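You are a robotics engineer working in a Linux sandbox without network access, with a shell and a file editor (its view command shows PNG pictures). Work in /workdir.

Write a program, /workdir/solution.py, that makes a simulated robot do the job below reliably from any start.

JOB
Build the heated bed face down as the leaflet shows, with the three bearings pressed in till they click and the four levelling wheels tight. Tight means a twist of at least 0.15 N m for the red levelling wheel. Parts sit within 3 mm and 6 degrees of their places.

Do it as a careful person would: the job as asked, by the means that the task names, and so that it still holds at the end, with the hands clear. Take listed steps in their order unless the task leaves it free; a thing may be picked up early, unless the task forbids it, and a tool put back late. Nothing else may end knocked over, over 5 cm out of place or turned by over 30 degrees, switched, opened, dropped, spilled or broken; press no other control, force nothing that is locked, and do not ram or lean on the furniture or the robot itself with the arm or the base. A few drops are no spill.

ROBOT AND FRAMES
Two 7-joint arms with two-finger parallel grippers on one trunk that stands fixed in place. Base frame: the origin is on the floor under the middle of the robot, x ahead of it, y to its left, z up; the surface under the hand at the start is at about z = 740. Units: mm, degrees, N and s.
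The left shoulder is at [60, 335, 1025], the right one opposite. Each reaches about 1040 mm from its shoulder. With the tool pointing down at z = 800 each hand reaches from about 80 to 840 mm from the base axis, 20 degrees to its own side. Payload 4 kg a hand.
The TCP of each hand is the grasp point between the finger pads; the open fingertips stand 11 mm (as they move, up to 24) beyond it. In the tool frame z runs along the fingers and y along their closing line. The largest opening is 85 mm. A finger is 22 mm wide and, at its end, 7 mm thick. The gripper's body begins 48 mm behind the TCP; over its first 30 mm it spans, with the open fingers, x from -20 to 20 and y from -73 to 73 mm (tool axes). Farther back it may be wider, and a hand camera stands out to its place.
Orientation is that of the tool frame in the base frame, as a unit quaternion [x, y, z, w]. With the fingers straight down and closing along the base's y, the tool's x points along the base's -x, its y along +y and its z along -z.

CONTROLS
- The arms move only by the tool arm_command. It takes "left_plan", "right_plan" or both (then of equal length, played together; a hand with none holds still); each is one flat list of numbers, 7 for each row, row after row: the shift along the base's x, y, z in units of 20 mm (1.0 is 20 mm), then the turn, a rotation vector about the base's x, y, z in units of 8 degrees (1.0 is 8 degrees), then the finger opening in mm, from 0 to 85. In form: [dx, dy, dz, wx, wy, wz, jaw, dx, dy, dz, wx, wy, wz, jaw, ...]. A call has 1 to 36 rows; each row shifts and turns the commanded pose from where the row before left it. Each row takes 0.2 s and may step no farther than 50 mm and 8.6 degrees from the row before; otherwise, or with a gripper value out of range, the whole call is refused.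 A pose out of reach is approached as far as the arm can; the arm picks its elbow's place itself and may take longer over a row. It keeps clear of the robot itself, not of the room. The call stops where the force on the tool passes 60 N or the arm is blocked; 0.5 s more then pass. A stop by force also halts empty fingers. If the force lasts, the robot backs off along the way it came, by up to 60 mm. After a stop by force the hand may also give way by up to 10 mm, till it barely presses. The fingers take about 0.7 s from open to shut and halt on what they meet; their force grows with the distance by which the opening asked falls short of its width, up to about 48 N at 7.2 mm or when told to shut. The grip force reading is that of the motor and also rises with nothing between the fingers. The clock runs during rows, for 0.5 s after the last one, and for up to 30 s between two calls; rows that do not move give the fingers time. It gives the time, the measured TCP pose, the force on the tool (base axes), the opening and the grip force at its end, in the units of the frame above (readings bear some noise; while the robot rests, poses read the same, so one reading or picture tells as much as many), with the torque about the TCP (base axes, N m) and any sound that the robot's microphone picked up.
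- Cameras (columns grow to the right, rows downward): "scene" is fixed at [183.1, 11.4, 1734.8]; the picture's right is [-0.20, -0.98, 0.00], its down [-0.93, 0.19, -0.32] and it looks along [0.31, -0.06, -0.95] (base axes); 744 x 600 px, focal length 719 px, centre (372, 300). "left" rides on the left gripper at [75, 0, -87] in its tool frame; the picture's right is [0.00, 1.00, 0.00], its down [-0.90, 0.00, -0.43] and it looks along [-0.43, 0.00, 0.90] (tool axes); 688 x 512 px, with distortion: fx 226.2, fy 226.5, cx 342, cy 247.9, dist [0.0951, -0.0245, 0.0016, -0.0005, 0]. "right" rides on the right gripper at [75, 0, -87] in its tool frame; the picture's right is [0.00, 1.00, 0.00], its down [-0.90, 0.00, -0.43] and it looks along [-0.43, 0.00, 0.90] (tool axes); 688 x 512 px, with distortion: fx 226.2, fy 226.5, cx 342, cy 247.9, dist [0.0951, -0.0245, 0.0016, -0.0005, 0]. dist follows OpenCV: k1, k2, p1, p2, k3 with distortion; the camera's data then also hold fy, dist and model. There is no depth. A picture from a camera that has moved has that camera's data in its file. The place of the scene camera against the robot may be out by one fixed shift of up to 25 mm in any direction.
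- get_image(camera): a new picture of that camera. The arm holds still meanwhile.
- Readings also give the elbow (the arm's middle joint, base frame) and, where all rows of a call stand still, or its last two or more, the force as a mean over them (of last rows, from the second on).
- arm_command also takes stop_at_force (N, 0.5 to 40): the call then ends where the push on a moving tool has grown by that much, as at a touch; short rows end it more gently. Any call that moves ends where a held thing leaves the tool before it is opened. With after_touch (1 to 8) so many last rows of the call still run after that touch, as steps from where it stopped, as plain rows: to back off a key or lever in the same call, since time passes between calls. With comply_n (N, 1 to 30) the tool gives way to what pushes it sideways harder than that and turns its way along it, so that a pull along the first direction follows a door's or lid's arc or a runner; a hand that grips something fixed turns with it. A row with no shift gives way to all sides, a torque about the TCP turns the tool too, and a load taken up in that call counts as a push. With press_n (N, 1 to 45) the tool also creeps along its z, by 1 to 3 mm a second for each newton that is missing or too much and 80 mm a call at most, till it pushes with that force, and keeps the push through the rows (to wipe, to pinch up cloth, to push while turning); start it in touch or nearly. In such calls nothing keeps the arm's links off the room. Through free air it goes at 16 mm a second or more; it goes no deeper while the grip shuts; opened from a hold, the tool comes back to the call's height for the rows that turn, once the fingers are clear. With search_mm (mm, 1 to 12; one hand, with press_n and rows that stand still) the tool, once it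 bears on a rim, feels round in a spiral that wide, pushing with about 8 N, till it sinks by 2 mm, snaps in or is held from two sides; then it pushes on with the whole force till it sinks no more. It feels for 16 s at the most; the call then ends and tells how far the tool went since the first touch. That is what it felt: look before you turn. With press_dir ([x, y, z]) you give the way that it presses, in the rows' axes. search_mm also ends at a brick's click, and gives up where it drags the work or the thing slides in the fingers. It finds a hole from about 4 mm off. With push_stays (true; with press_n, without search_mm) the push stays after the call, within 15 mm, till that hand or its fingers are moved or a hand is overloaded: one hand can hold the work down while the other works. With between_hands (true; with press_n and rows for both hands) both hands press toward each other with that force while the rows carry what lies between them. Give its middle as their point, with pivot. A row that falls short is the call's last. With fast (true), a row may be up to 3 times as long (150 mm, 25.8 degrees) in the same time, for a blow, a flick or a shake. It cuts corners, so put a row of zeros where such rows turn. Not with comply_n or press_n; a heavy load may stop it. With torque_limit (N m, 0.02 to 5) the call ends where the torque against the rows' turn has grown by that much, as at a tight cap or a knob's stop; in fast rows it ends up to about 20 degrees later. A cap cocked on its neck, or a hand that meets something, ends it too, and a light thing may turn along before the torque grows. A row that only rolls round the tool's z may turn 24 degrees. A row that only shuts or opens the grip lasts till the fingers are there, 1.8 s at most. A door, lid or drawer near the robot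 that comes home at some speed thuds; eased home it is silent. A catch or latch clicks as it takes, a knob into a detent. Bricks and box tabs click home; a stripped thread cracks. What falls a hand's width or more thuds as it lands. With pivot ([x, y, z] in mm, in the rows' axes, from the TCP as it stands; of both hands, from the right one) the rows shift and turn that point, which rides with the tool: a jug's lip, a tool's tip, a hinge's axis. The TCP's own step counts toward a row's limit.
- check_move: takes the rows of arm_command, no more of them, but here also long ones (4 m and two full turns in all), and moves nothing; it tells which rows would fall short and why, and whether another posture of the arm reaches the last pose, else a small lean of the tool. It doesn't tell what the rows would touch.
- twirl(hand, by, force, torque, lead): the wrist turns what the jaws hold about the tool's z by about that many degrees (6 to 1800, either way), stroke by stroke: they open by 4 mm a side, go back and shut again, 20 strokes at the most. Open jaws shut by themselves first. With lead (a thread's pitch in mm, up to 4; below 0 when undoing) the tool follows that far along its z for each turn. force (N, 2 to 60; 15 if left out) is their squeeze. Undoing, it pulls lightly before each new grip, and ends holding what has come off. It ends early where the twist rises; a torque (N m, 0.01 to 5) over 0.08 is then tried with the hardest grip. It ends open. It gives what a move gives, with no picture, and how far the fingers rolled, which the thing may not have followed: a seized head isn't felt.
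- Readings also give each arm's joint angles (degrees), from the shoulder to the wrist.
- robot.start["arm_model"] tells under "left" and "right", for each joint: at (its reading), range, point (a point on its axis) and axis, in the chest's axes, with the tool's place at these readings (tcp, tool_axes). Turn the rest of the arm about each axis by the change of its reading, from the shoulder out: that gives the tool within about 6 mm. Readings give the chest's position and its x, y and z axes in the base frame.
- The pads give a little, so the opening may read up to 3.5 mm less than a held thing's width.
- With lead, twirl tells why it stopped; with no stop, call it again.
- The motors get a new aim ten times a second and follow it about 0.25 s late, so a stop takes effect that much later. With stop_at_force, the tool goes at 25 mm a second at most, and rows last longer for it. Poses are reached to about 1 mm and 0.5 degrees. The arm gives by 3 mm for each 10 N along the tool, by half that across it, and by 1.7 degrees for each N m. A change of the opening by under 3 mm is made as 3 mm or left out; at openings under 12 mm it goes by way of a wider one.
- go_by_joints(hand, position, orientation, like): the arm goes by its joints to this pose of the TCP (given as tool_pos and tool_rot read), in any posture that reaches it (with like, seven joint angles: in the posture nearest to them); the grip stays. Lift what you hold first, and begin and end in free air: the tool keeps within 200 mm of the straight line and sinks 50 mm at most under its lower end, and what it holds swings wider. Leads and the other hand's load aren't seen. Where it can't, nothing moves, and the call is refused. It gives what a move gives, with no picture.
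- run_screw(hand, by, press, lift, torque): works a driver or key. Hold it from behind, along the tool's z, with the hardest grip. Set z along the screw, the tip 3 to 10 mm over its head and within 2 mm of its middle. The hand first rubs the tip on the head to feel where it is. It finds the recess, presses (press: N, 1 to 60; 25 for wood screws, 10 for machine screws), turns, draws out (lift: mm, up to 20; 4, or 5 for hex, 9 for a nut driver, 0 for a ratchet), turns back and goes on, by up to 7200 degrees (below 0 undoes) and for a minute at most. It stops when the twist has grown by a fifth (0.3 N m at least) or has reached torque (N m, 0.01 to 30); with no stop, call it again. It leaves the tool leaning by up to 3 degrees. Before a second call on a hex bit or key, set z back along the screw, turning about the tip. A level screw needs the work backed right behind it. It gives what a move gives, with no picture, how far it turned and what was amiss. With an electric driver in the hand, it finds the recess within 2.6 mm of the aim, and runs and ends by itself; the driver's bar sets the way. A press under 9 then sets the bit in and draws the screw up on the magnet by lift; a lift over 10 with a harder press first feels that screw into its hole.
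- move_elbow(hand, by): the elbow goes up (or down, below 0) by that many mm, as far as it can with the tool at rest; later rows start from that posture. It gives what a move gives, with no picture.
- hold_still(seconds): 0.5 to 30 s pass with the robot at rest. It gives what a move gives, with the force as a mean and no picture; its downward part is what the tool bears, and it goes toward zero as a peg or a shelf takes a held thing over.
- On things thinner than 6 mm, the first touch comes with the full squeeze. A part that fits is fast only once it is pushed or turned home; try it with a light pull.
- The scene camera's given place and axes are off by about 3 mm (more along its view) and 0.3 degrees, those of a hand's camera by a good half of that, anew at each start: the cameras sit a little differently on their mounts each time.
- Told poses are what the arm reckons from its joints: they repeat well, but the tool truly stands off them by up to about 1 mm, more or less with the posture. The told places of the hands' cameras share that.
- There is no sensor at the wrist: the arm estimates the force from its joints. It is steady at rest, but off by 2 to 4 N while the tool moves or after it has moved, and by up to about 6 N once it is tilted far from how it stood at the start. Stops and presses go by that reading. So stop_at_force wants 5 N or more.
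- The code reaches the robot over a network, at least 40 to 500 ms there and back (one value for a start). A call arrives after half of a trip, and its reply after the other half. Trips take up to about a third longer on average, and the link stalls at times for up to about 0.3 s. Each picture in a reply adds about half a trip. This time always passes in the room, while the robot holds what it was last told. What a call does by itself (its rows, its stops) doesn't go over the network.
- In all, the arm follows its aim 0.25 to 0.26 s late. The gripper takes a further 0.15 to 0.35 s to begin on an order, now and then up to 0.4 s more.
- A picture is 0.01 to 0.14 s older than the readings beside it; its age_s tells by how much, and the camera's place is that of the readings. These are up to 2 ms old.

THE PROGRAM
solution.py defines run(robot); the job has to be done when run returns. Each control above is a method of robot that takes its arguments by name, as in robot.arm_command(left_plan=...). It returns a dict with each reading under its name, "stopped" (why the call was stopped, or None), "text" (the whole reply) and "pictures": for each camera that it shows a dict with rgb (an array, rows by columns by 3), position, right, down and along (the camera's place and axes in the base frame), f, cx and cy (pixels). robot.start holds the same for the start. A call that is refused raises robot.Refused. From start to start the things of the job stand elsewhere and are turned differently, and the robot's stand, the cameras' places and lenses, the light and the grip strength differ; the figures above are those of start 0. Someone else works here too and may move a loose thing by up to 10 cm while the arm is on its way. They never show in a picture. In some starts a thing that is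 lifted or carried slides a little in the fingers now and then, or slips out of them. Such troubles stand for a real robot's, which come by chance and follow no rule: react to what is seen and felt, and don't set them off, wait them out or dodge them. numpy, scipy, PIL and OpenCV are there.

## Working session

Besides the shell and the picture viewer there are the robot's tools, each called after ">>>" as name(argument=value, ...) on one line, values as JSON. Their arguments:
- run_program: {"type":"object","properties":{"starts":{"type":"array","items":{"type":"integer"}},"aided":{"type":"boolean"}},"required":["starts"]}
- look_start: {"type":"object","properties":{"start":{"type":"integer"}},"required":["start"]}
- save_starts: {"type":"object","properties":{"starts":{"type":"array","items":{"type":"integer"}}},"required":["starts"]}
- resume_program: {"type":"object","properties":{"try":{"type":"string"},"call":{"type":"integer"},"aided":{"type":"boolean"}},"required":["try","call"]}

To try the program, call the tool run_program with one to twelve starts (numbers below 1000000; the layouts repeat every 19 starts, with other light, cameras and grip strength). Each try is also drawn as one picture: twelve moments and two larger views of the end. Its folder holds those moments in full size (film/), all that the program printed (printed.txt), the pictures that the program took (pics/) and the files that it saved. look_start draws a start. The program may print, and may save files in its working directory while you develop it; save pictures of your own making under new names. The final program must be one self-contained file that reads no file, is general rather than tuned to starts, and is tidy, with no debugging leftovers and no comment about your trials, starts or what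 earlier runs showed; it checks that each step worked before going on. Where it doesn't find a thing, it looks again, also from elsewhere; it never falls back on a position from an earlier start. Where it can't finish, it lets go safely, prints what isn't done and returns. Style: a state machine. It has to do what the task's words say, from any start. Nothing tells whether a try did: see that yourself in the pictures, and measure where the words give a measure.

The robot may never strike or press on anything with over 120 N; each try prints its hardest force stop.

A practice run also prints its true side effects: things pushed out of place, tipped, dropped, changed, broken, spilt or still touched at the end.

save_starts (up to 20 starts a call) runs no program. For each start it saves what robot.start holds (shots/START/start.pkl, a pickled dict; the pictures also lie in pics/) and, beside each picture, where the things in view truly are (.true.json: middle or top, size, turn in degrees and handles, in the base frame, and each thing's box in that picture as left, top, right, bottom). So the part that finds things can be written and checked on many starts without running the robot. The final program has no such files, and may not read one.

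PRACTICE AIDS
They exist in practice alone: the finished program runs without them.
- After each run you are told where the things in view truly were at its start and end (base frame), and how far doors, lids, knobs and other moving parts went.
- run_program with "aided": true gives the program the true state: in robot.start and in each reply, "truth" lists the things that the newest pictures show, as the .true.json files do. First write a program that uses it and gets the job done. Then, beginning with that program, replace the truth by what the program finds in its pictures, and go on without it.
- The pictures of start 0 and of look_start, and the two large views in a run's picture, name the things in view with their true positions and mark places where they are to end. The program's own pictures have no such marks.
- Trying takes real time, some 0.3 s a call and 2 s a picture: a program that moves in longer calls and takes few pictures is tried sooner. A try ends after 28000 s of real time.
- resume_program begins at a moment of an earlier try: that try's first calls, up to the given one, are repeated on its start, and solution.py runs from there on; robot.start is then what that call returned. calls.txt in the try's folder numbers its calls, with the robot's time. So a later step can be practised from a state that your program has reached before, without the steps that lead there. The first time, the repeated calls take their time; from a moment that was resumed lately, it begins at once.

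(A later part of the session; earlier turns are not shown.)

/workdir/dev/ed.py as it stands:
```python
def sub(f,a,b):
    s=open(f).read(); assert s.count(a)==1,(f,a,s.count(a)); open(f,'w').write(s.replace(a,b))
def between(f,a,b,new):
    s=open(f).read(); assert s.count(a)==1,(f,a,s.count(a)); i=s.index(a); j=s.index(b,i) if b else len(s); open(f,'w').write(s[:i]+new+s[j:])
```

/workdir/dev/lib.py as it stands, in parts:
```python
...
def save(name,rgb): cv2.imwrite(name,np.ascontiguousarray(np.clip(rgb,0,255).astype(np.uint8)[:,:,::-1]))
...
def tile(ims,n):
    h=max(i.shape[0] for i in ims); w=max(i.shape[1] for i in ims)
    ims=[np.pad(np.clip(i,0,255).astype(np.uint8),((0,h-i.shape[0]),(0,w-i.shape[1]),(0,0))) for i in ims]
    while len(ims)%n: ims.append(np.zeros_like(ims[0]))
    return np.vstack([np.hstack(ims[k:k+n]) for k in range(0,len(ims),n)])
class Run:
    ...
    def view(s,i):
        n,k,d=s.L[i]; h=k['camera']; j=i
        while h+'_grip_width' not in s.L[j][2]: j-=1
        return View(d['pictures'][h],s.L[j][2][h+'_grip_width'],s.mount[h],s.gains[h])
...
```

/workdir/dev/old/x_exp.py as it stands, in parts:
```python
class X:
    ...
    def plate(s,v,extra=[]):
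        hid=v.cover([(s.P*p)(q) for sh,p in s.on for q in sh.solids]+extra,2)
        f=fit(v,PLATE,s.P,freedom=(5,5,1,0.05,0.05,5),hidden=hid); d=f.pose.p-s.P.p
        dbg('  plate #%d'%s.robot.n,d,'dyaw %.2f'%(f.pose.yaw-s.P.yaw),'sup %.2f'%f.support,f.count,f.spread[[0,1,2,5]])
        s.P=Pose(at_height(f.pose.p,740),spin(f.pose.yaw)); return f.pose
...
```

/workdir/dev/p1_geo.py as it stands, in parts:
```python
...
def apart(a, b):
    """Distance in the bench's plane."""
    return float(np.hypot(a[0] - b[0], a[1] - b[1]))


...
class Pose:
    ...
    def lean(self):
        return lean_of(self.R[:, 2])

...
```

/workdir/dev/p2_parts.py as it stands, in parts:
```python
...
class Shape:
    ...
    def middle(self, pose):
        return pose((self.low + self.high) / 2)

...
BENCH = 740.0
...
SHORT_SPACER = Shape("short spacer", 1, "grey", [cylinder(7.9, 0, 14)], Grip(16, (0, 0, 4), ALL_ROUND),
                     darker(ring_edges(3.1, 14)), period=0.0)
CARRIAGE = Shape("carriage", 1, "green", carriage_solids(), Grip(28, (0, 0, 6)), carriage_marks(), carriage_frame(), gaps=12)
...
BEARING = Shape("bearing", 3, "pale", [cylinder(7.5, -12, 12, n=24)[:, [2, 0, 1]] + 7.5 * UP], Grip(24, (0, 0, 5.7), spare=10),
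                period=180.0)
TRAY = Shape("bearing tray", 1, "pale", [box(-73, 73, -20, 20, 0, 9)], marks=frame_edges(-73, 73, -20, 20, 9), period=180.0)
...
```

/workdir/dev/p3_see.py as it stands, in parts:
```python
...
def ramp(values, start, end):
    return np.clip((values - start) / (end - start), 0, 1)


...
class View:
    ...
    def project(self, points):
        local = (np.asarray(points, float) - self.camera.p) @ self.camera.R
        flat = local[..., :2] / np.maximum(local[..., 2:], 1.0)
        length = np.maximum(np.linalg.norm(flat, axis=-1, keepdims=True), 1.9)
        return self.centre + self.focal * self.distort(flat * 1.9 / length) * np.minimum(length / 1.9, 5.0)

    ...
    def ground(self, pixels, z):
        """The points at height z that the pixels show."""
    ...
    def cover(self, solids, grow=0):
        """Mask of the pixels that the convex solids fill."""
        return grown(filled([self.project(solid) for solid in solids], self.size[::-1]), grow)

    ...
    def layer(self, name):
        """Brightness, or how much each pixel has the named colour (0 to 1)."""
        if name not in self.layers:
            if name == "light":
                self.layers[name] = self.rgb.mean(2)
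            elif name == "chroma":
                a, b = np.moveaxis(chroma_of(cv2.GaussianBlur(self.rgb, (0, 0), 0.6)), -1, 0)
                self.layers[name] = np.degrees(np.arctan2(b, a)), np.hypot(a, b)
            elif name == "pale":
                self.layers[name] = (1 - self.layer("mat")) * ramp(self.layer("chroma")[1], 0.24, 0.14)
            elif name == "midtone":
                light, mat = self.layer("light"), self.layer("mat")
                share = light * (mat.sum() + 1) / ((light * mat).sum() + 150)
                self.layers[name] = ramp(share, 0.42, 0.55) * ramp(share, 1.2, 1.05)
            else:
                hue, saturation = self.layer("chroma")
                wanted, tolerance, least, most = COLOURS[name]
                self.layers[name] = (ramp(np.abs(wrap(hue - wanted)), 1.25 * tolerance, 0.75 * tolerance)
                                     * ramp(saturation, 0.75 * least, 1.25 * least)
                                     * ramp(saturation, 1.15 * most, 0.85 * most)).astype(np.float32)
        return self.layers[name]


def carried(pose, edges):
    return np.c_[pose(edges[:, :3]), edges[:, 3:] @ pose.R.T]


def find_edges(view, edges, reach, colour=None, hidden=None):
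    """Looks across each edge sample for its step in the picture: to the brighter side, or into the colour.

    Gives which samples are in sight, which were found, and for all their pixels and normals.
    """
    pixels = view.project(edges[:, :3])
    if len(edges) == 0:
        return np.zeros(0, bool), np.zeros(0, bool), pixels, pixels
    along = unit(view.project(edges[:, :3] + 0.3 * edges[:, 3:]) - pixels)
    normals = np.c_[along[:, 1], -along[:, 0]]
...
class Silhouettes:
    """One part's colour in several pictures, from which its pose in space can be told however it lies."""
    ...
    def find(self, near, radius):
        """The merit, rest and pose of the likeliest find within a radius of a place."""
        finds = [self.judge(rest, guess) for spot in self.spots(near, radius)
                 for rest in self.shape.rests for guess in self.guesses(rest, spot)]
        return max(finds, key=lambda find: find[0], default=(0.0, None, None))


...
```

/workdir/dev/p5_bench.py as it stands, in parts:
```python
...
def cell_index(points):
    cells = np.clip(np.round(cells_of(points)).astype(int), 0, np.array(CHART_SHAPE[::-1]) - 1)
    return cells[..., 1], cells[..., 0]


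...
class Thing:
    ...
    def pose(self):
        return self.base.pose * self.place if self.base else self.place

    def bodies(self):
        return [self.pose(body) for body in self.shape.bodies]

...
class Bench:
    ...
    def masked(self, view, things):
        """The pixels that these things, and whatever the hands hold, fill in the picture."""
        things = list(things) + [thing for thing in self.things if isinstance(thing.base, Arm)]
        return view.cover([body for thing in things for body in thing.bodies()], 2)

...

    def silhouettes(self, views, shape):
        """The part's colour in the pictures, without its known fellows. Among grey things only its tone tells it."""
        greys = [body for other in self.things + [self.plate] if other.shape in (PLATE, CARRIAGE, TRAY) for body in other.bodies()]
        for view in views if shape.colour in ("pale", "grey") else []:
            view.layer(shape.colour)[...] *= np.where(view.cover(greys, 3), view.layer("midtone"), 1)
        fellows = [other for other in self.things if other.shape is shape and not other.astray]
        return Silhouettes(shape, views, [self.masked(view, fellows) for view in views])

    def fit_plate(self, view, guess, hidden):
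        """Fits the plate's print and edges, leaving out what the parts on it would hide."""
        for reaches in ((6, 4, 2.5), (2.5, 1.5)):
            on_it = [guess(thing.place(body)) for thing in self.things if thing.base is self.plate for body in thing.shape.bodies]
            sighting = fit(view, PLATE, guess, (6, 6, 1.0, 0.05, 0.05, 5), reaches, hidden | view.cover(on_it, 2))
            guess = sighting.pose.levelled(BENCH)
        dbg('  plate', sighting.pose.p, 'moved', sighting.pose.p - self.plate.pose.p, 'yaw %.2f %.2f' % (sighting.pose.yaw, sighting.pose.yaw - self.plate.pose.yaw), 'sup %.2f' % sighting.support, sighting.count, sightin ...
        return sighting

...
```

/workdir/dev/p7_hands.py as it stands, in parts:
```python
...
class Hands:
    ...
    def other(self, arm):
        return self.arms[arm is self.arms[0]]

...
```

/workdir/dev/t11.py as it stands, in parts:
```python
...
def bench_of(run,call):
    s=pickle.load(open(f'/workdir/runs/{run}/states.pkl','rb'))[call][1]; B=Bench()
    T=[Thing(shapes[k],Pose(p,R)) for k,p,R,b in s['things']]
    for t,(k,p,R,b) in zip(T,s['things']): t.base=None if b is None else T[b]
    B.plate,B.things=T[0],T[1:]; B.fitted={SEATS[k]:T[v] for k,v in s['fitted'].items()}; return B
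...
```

View /tmp/a.png

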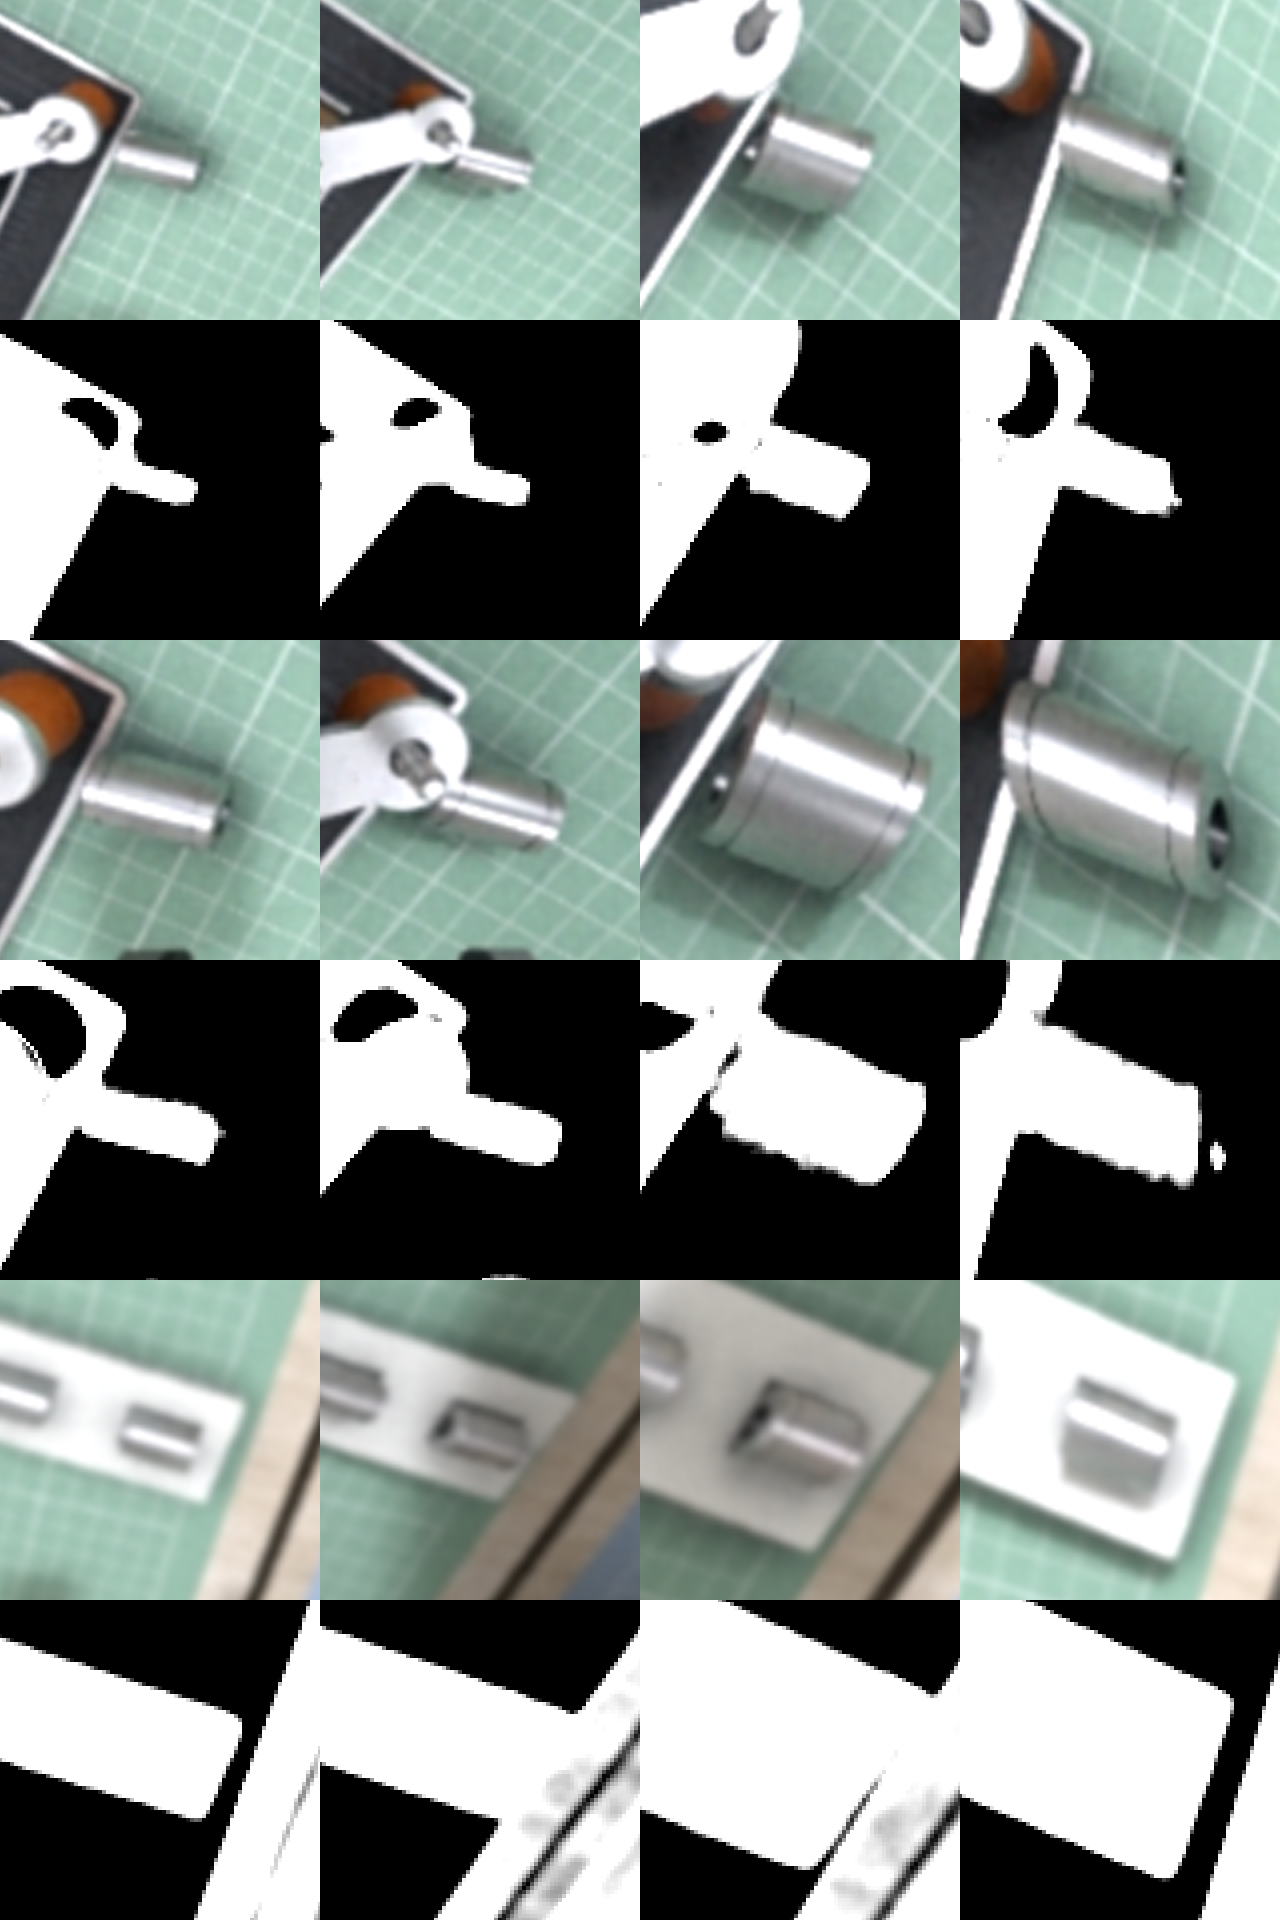

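```bash
cd /workdir/runs; grep -n -B6 -A1 "left the tool\|slipped" 01[4-9]_*/dbg.txt | cut -c1-260 | head -70
```

```text
016_start5/dbg.txt-87-  plate [591.92 -66.96 740.06] moved [-0.    0.06  0.06] yaw -12.07 -0.01 sup 0.99 374 [0.05 0.04 0.11 0.04]
016_start5/dbg.txt-88-  check [ 0.35  0.43 -0.  ] yaw 0.1 sup 0.84 merit 0.84 (0.9882937073707581, 1.0)
016_start5/dbg.txt-89-== lay_pads call 109 t=195.8
016_start5/dbg.txt-90-PICK cork pad right [ 838.58 -288.09  740.  ] grasp -90 30 0 -28
016_start5/dbg.txt-91-  #111 look right
016_start5/dbg.txt-92-  found cork pad [ 837.83 -284.6   740.  ] shift [-0.75  3.5   0.  ] yaw -1.3
016_start5/dbg.txt:93:  #114 t=206.2 arm_command {} r [834.0, -298.0, 775.2] F [1.7, 0.3, 0.8] T [0.07, 0.33, 0.12] w 34.1 | stopped in row 1 (right hand): the held thing left the tool; the commanded pose is now the measured one
016_start5/dbg.txt-94-SETBACK the fingers did not close on the cork pad
--
016_start5/dbg.txt-206-== lower_carriage call 272 t=449.4
016_start5/dbg.txt-207-PICK carriage left [695.23 156.65 740.  ] grasp -90 0 0 0
016_start5/dbg.txt-208-  #276 look left
016_start5/dbg.txt-209-  found carriage [694.91 156.82 740.  ] shift [-0.32  0.17  0.  ] yaw -109.1
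016_start5/dbg.txt-210-  #280 look left
016_start5/dbg.txt-211-  grip w 28.1 held [-0.98  0.21 28.66] [-1.39  0.02 28.66] turn [-0.    0.    0.02] sup 0.63
016_start5/dbg.txt:212:  #281 t=472.9 arm_command {} l [696.2, 157.1, 822.2] F [0.0, -0.5, 1.0] T [-0.03, 0.12, -0.1] w 19.7 | stopped in row 3 (left hand): the held thing left the tool; the commanded pose is now the measured one
016_start5/dbg.txt:213:SETBACK the carriage slipped out of the fingers
016_start5/dbg.txt-214-== recover call 281 t=472.9
--
017_start17/dbg.txt-36-  step 10 yaw 169.8 [0.32, -0.33, 0.07] [-0.1  0.   0.7] 40.9
017_start17/dbg.txt-37-  step 11 yaw 158.3 [0.34, -0.11, 0.52] [-0.6 -1.7 -1. ] 41.6
017_start17/dbg.txt-38-  step 12 yaw 145.6 [0.39, -0.04, 0.15] [ 0.7  1.7 -0.2] 41.6
017_start17/dbg.txt-39-  step 13 yaw 134.4 [0.15, -0.19, 0.64] [1.9 0.8 0.6] 40.9
017_start17/dbg.txt-40-  step 14 yaw 121.5 [0.25, 0.12, 0.01] [5.7 2.7 0.7] 41.6
017_start17/dbg.txt-41-  step 15 yaw 110.4 [0.3, -0.3, 0.24] [5.8 4.6 1.4] 40.1
017_start17/dbg.txt:42:  #56 t=646.3 arm_command {} l [619.3, 72.2, 795.0] F [0.6, -0.3, -0.3] T [0.4, 0.16, -0.16] w 0.0 | stopped in row 1 (left hand): the held thing left the tool; the commanded pose is now the measured one
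017_start17/dbg.txt-43-  step 16 yaw 97.3 [0.4, 0.16, -0.16] [ 0.6 -0.3 -0.3] 0.0
--
019_start4/dbg.txt-334-== start_wheels call 436 t=698.3
019_start4/dbg.txt-335-PICK levelling wheel right [ 619.54 -361.29  740.  ] grasp 270 0 0 0
019_start4/dbg.txt-336-  #438 look right
019_start4/dbg.txt-337-  found levelling wheel [ 619.42 -362.13  740.  ] shift [-0.12 -0.85 -0.  ] yaw 0.0
019_start4/dbg.txt-338-  #442 look right
019_start4/dbg.txt-339-  grip w 41.6 held [ 0.14  0.23 25.61] [ 0.25  0.32 25.61] turn [ 0.  0. -0.] sup 0.81
019_start4/dbg.txt:340:  #443 t=711.3 arm_command {} r [618.2, -363.9, 821.8] F [2.7, 1.0, 0.8] T [-0.08, 0.39, -0.15] w 32.8 | stopped in row 3 (right hand): the held thing left the tool; the commanded pose is now the measured one
019_start4/dbg.txt:341:SETBACK the levelling wheel slipped out of the fingers
019_start4/dbg.txt-342-== recover call 443 t=711.3
--
019_start7/dbg.txt-124-PICK long spacer left [412.36 169.56 740.  ] grasp 210 0 0 0
019_start7/dbg.txt-125-  #163 look left
019_start7/dbg.txt-126-  found long spacer [412.58 169.31 740.  ] shift [ 0.23 -0.25 -0.  ] yaw -0.0
019_start7/dbg.txt-127-  #167 look left
019_start7/dbg.txt-128-  grip w 13.6 held [-0.37  0.14 29.54] [-0.61 -0.05 29.54] turn [-0. -0. -0.] sup 0.90
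019_start7/dbg.txt-129-FIT long spacer [62. 62.  3.] left
019_start7/dbg.txt:130:  #169 t=297.2 arm_command {} l [501.5, 87.4, 821.5] F [0.0, 0.4, -0.5] T [-0.07, 0.27, 0.16] w 0.3 | stopped in row 5 (left hand): the held thing left the tool; the commanded pose is now the measured one
019_start7/dbg.txt:131:SETBACK the long spacer slipped out of the fingers
019_start7/dbg.txt-132-== recover call 169 t=297.2
```

```bash
cd /workdir/runs; for r in 020_start10 020_start7 020_start13; do echo == $r; awk '/== lay_pads/{f=1} /== hang_bracket/{f=0} f' $r/dbg.txt | grep -v "rest\|look\|plate \[" | cut -c1-170 | grep "FIT\|probe\|check\|LOCATE\|==\|grip" ; done
```

```text
== 020_start10
== lay_pads call 64 t=124.0
  grip w 42.0 held [ 0.65 -0.31 25.63] [ 0.94 -0.08 25.63] turn [-0.    0.    0.17] sup 0.98
FIT cork pad [-30.   0.   3.] right
== recover call 74 t=143.9
== retrieve call 74 t=143.9
LOCATE cork pad 110 [598.93  29.23 740.  ] match 0.70 [([780.0, 64.0, 745.0], -22.0, 0), ([595.0, 29.0, 751.0], -100.0, 4)]
LOCATE cork pad 0 [595.3   28.96 749.41] match 0.79 [([780.0, 64.0, 745.0], -22.0, 0), ([595.0, 29.0, 751.0], -100.0, 4)]
== retrieve call 101 t=183.3
== lay_pads call 101 t=183.3
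  grip w 42.0 held [ 0.57 -0.56 25.16] [ 0.69 -0.12 25.16] turn [-0.   -0.    0.63] sup 0.95
FIT cork pad [-30.   0.   3.] right
  probe [0. 0.] miss [ 0.27 -0.16] [0.67 0.14] left 0.94 of 2.6 F [ 0.2  0.4 -0.5]
  check [-0.12 -0.27 -0.  ] skew 0.0 sup 0.68 match 0.99
== lay_pads call 118 t=201.9
== lay_pads call 130 t=223.8
  grip w 42.0 held [ 0.03 -0.29 25.18] [-1.28 -0.19 25.18] turn [ 0.    0.   -0.07] sup 0.97
== recover call 139 t=235.4
== retrieve call 139 t=235.4
LOCATE cork pad 110 [ 549.18 -101.1   740.  ] match 0.93 [([548.0, -102.0, 745.0], -16.0, 0), ([598.0, 29.0, 748.0], -96.0, 0)]
LOCATE cork pad 0 [ 548.72 -101.53  744.31] match 0.92 [([548.0, -102.0, 745.0], -16.0, 0), ([598.0, 29.0, 748.0], -96.0, 0)]
== retrieve call 156 t=251.3
== lay_pads call 156 t=251.3
  grip w 42.0 held [-0.39  0.8  25.69] [-0.41 -0.14 25.69] turn [ 0.   -0.   -0.41] sup 0.98
FIT cork pad [30.  0.  3.] right
  probe [0. 0.] miss [-0.2   0.28] [-0.5   0.28] left 0.26 of 2.6 F [0.  0.3 1.1]
  check [-0.1  -0.16 -0.  ] skew 0.0 sup 0.78 match 1.00
== lay_pads call 173 t=273.7
== 020_start7
== lay_pads call 33 t=71.3
== lay_pads call 47 t=105.5
  grip w 41.9 held [ 0.73 -0.24 25.91] [ 0.37  0.1  25.91] turn [ 0.  -0.   0.3] sup 0.98
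FIT cork pad [-30.   0.   3.] right
== recover call 57 t=122.8
== retrieve call 57 t=122.8
LOCATE cork pad 110 [614.98  25.78 740.  ] match 0.77 [([623.0, 0.0, 751.0], 144.0, 0), ([790.0, -240.0, 745.0], -70.0, 0)]
LOCATE cork pad 0 [624.06   0.38 751.38] match 0.84 [([623.0, 0.0, 751.0], 144.0, 0), ([790.0, -240.0, 745.0], -70.0, 0)]
== retrieve call 84 t=159.7
== lay_pads call 84 t=159.7
  grip w 41.9 held [ 0.56  0.03 24.83] [ 0.23 -0.09 24.83] turn [ 0.   -0.    0.14] sup 0.96
FIT cork pad [-30.   0.   3.] right
  probe [0. 0.] miss [-0.11  0.25] [-0.21  0.75] left 0.45 of 2.6 F [1.9 0.9 1.7]
  check [-0.88 -0.04  0.  ] skew 0.1 sup 0.82 match 0.99
== lay_pads call 100 t=181.3
== lay_pads call 112 t=204.1
  grip w 41.9 held [ 0.32  0.43 26.42] [-0.32 -0.05 26.42] turn [-0.    0.    0.01] sup 0.96
FIT cork pad [30.  0.  3.] right
== recover call 122 t=223.3
== retrieve call 122 t=223.3
LOCATE cork pad 110 [593.34  12.37 740.  ] match 0.75 [([598.0, 73.0, 748.0], 84.0, 0), ([590.0, 13.0, 749.0], 84.0, 2)]
LOCATE cork pad 0 [591.59  13.71 747.96] match 0.84 [([598.0, 73.0, 748.0], 84.0, 0), ([590.0, 13.0, 749.0], 84.0, 2)]
== retrieve call 138 t=243.1
== lay_pads call 138 t=243.1
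== 020_start13
== lay_pads call 63 t=127.0
  grip w 42.1 held [ 0.2  -0.81 24.65] [ 0.39  0.19 24.65] turn [ 0.   -0.   -0.05] sup 0.98
FIT cork pad [30.  0.  3.] right
== recover call 75 t=156.2
== retrieve call 75 t=156.2
LOCATE cork pad 110 [541.04   8.21 740.  ] match 0.68 [([538.0, 8.0, 750.0], 106.0, 2), ([748.0, -263.0, 745.0], -85.0, 0)]
LOCATE cork pad 0 [539.18   7.53 749.06] match 0.63 [([538.0, 8.0, 750.0], 106.0, 2), ([748.0, -263.0, 745.0], -85.0, 0)]
== retrieve call 102 t=198.2
== lay_pads call 102 t=198.2
  grip w 42.1 held [ 0.52  0.15 25.7 ] [ 0.73  0.09 25.7 ] turn [0.   0.   0.07] sup 0.94
FIT cork pad [-30.   0.   3.] right
  probe [0. 0.] miss [-0.36  0.24] [-0.46 -0.66] left -0.15 of 2.6 F [-0.5  1.  -0.9]
  check [ 0.7  -0.78  0.  ] skew 0.2 sup 0.89 match 0.99
== lay_pads call 121 t=222.9
  grip w 42.1 held [-0.69  0.31 26.02] [-0.9   0.07 26.02] turn [0.   0.   0.04] sup 0.91
FIT cork pad [30.  0.  3.] right
== recover call 131 t=246.4
== retrieve call 131 t=246.4
LOCATE cork pad 110 [541.38   8.62 740.  ] match 0.73 [([525.0, 66.0, 748.0], -74.0, 0), ([539.0, 10.0, 750.0], 106.0, 4)]
LOCATE cork pad 0 [540.74   8.75 749.16] match 0.86 [([525.0, 66.0, 748.0], -74.0, 0), ([539.0, 10.0, 750.0], 106.0, 4)]
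== retrieve call 147 t=265.8
== lay_pads call 147 t=265.8
```

```bash
cd /workdir/dev; cat > t13.py <<'E'
from lib import *
from t11 import bench_of
def case(run,end):
    R=Run('/workdir/runs/'+run); S=pickle.load(open(f'/workdir/runs/{run}/states.pkl','rb'))
    B=bench_of(run,max(k for k in S if k<end-6)); pics=[i for i in R.pics if i<=end][-4:]
    return R,B,[R.view(i) for i in pics]
def crop(v,im,P,half=60,out=240):
    c=v.project(P); o=np.round(c-half); z=out/2/half
    im=np.dstack([im*255]*3) if im.ndim==2 else np.clip(im*1.1,0,255)
    return cv2.warpAffine(im.astype(np.float32),np.array([[z,0,-o[0]*z],[0,z,-o[1]*z]],float),(out,out),flags=cv2.INTER_LINEAR)
def odd(v):
    k=int(50*v.focal[0]/(v.camera.p[2]-BENCH))|1
    rgb=np.clip(v.rgb,0,255).astype(np.uint8); med=cv2.medianBlur(rgb,k).astype(np.float32)
    d=np.log(v.rgb+10)-np.log(med+10); tone=d.mean(2); ch=np.linalg.norm(d-tone[...,None],axis=2)
    return np.maximum(ramp(np.abs(tone),0.12,0.25),ramp(ch,0.05,0.1))
if __name__=='__main__':
  ims=[]
  for run,end,P,shape in [('020_start10',563,(524,159,748),BEARING),('020_start13',505,(586,350,752),BEARING),('020_start7',423,(664,97,754),SHORT_SPACER)]:
    R,B,vs=case(run,end); P=np.array(P,float)
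    ims+=[crop(v,v.rgb,P) for v in vs]+[crop(v,v.layer(shape.colour),P) for v in vs]
    o=[odd(v)*v.layer(shape.colour) for v in vs]
    B.silhouettes(vs,shape)
    ims+=[crop(v,v.layer(shape.colour),P) for v in vs]+[crop(v,x,P) for v,x in zip(vs,o)]
  save('/tmp/a.png',tile(ims,8))
E
python3 t13.py
```

```text
(no output)
```

View /tmp/a.png

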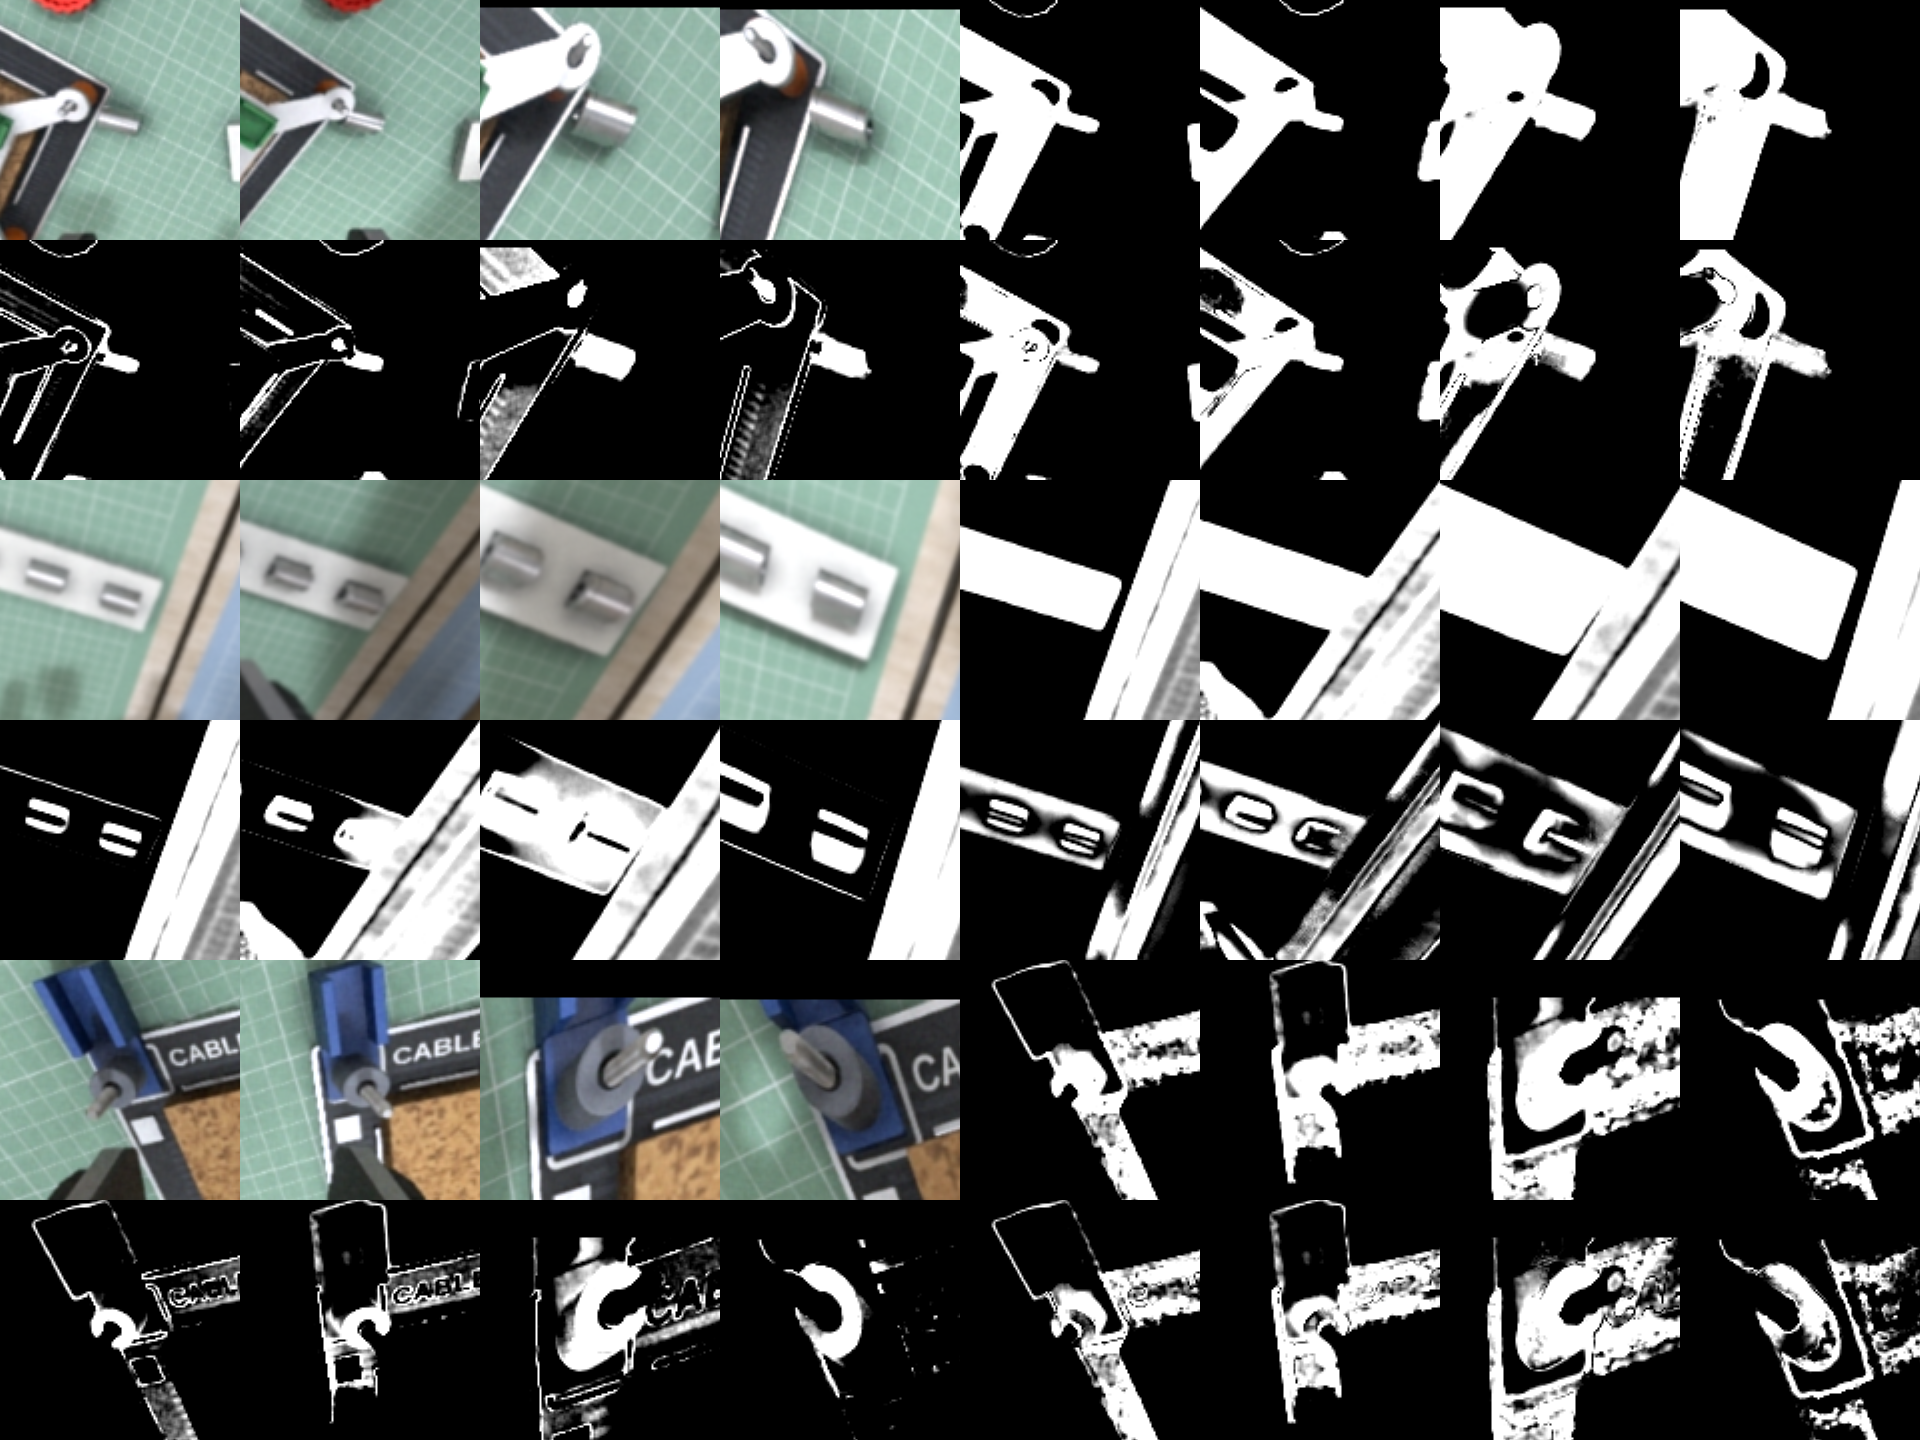

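```bash
cd /workdir/dev; cat ed.py; python3 - <<'E'
from ed import *
between('p3_see.py','            elif name == "midtone":','            else:\n                hue, saturation','')
sub('p3_see.py','''        return self.layers[name]


def carried(''','''        return self.layers[name]

    def single_out(self, colour, dark, bright):
        """Where the ground is colourless too, keeps of a colour only the small patches of another tone."""
        def filtered(layer, operation, width):
            size = int(width * self.focal[0] / (self.camera.p[2] - BENCH)) | 1
            return cv2.morphologyEx(layer, operation, cv2.getStructuringElement(cv2.MORPH_ELLIPSE, (size, size)))

        light = cv2.GaussianBlur(self.layer("light"), (0, 0), 1.0) + 5
        on_bright = ramp(light / filtered(light, cv2.MORPH_CLOSE, 30), 0.86, 0.76)
        on_dark = ramp(light / filtered(light, cv2.MORPH_OPEN, 30), 1.3, 1.6)
        layer = np.float32(self.layer(colour) * np.select([bright, dark], [on_bright, on_dark], 1.0))
        self.layers[colour] = filtered(filtered(layer, cv2.MORPH_OPEN, 4), cv2.MORPH_CLOSE, 6)


def carried(''')
between('p5_bench.py','    def silhouettes(self','    def fit_plate(','''    def silhouettes(self, views, shape):
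        """The part's colour in the pictures, without its known fellows."""
        whites = [body for other in self.things if other.shape in (CARRIAGE, TRAY) for body in other.bodies()]
        for view in views if shape.colour in ("pale", "grey") else []:
            pixels = np.stack(np.meshgrid(*map(np.arange, view.size)), -1)
            wood = self.off_mat[cell_index(view.ground(pixels, BENCH))] > 0
            view.single_out(shape.colour, view.cover(self.plate.bodies(), 2), view.cover(whites, 2) | wood)
        fellows = [other for other in self.things if other.shape is shape and not other.astray]
        return Silhouettes(shape, views, [self.masked(view, fellows) for view in views])

''')
E
sed -i 's/B.fitted={SEATS\[k\]:T\[v\] for k,v in s\[.fitted.\].items()}; return B/B.fitted={SEATS[k]:T[v] for k,v in s["fitted"].items()}; B.mat=np.unpackbits(s["mat"])[:CHART_SHAPE[0]*CHART_SHAPE[1]].reshape(CHART_SHAPE)>0; B.chart_mat([]); return B/; s/t.base=None if b is None else T\[b\]/t.base=None if b is None or isinstance(b,str) else T[b]/' t11.py
cat > t14.py <<'E'
from t13 import *
import lib,time
lib.dbg=lambda *a: print(*a) if os.environ.get('V') else None
ims=[]
for run,end,P,shape,rad in [('020_start10',563,(524,159,748),BEARING,200),('020_start10',571,(524,159,748),BEARING,28),('020_start13',505,(586,350,752),BEARING,200),('020_start7',415,(664,97,754),SHORT_SPACER,200),('020_start7',423,(664,97,754),SHORT_SPACER,28),('020_start13',413,(470,-256,747),SHORT_SPACER,200)]:
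    R,B,vs=case(run,end); P=np.array(P,float)
    t=min([t for t in B.things if t.shape is shape],key=lambda t:apart(t.pose.p,P)); t.astray=True
    t0=time.time(); S=B.silhouettes(vs,shape); m,rest,pose=S.find(P+[10,8,0],rad)
    print(run,end,'%.2f'%m,rest and (shape.rests.index(rest),rest.middle(pose)-P,round(pose.yaw),pose.lean[:2]),'%.1fs'%(time.time()-t0))
    ims+=[crop(v,v.rgb,P,80) for v in vs]+[crop(v,v.layer(shape.colour),P,80) for v in vs]
save('/tmp/a.png',tile(ims,8))
E
python3 t14.py
```

```text
def sub(f,a,b):
    s=open(f).read(); assert s.count(a)==1,(f,a,s.count(a)); open(f,'w').write(s.replace(a,b))
def between(f,a,b,new):
    s=open(f).read(); assert s.count(a)==1,(f,a,s.count(a)); i=s.index(a); j=s.index(b,i) if b else len(s); open(f,'w').write(s[:i]+new+s[j:])
020_start10 563 0.19 (0, array([  -2.72, -120.49,   -3.15]), 85, array([-0.91,  8.9 ])) 1.6s
020_start10 571 0.10 (0, array([-1.5 , -1.35,  1.57]), 101, array([-10.96,   0.56])) 1.1s
020_start13 505 0.36 (0, array([-0.96, -0.7 , -0.37]), 87, array([-4.24,  0.63])) 2.4s
020_start7 415 0.19 (1, array([-25.37,   6.66, -15.27]), 169, array([-22.45,  -4.66])) 1.5s
020_start7 423 0.09 (1, array([-0.33, -1.39,  1.56]), 154, array([ 7.29, -8.72])) 1.0s
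020_start13 413 0.19 (0, array([ 0.62, -0.69, -2.15]), 27, array([2.96, 5.49])) 0.9s
```

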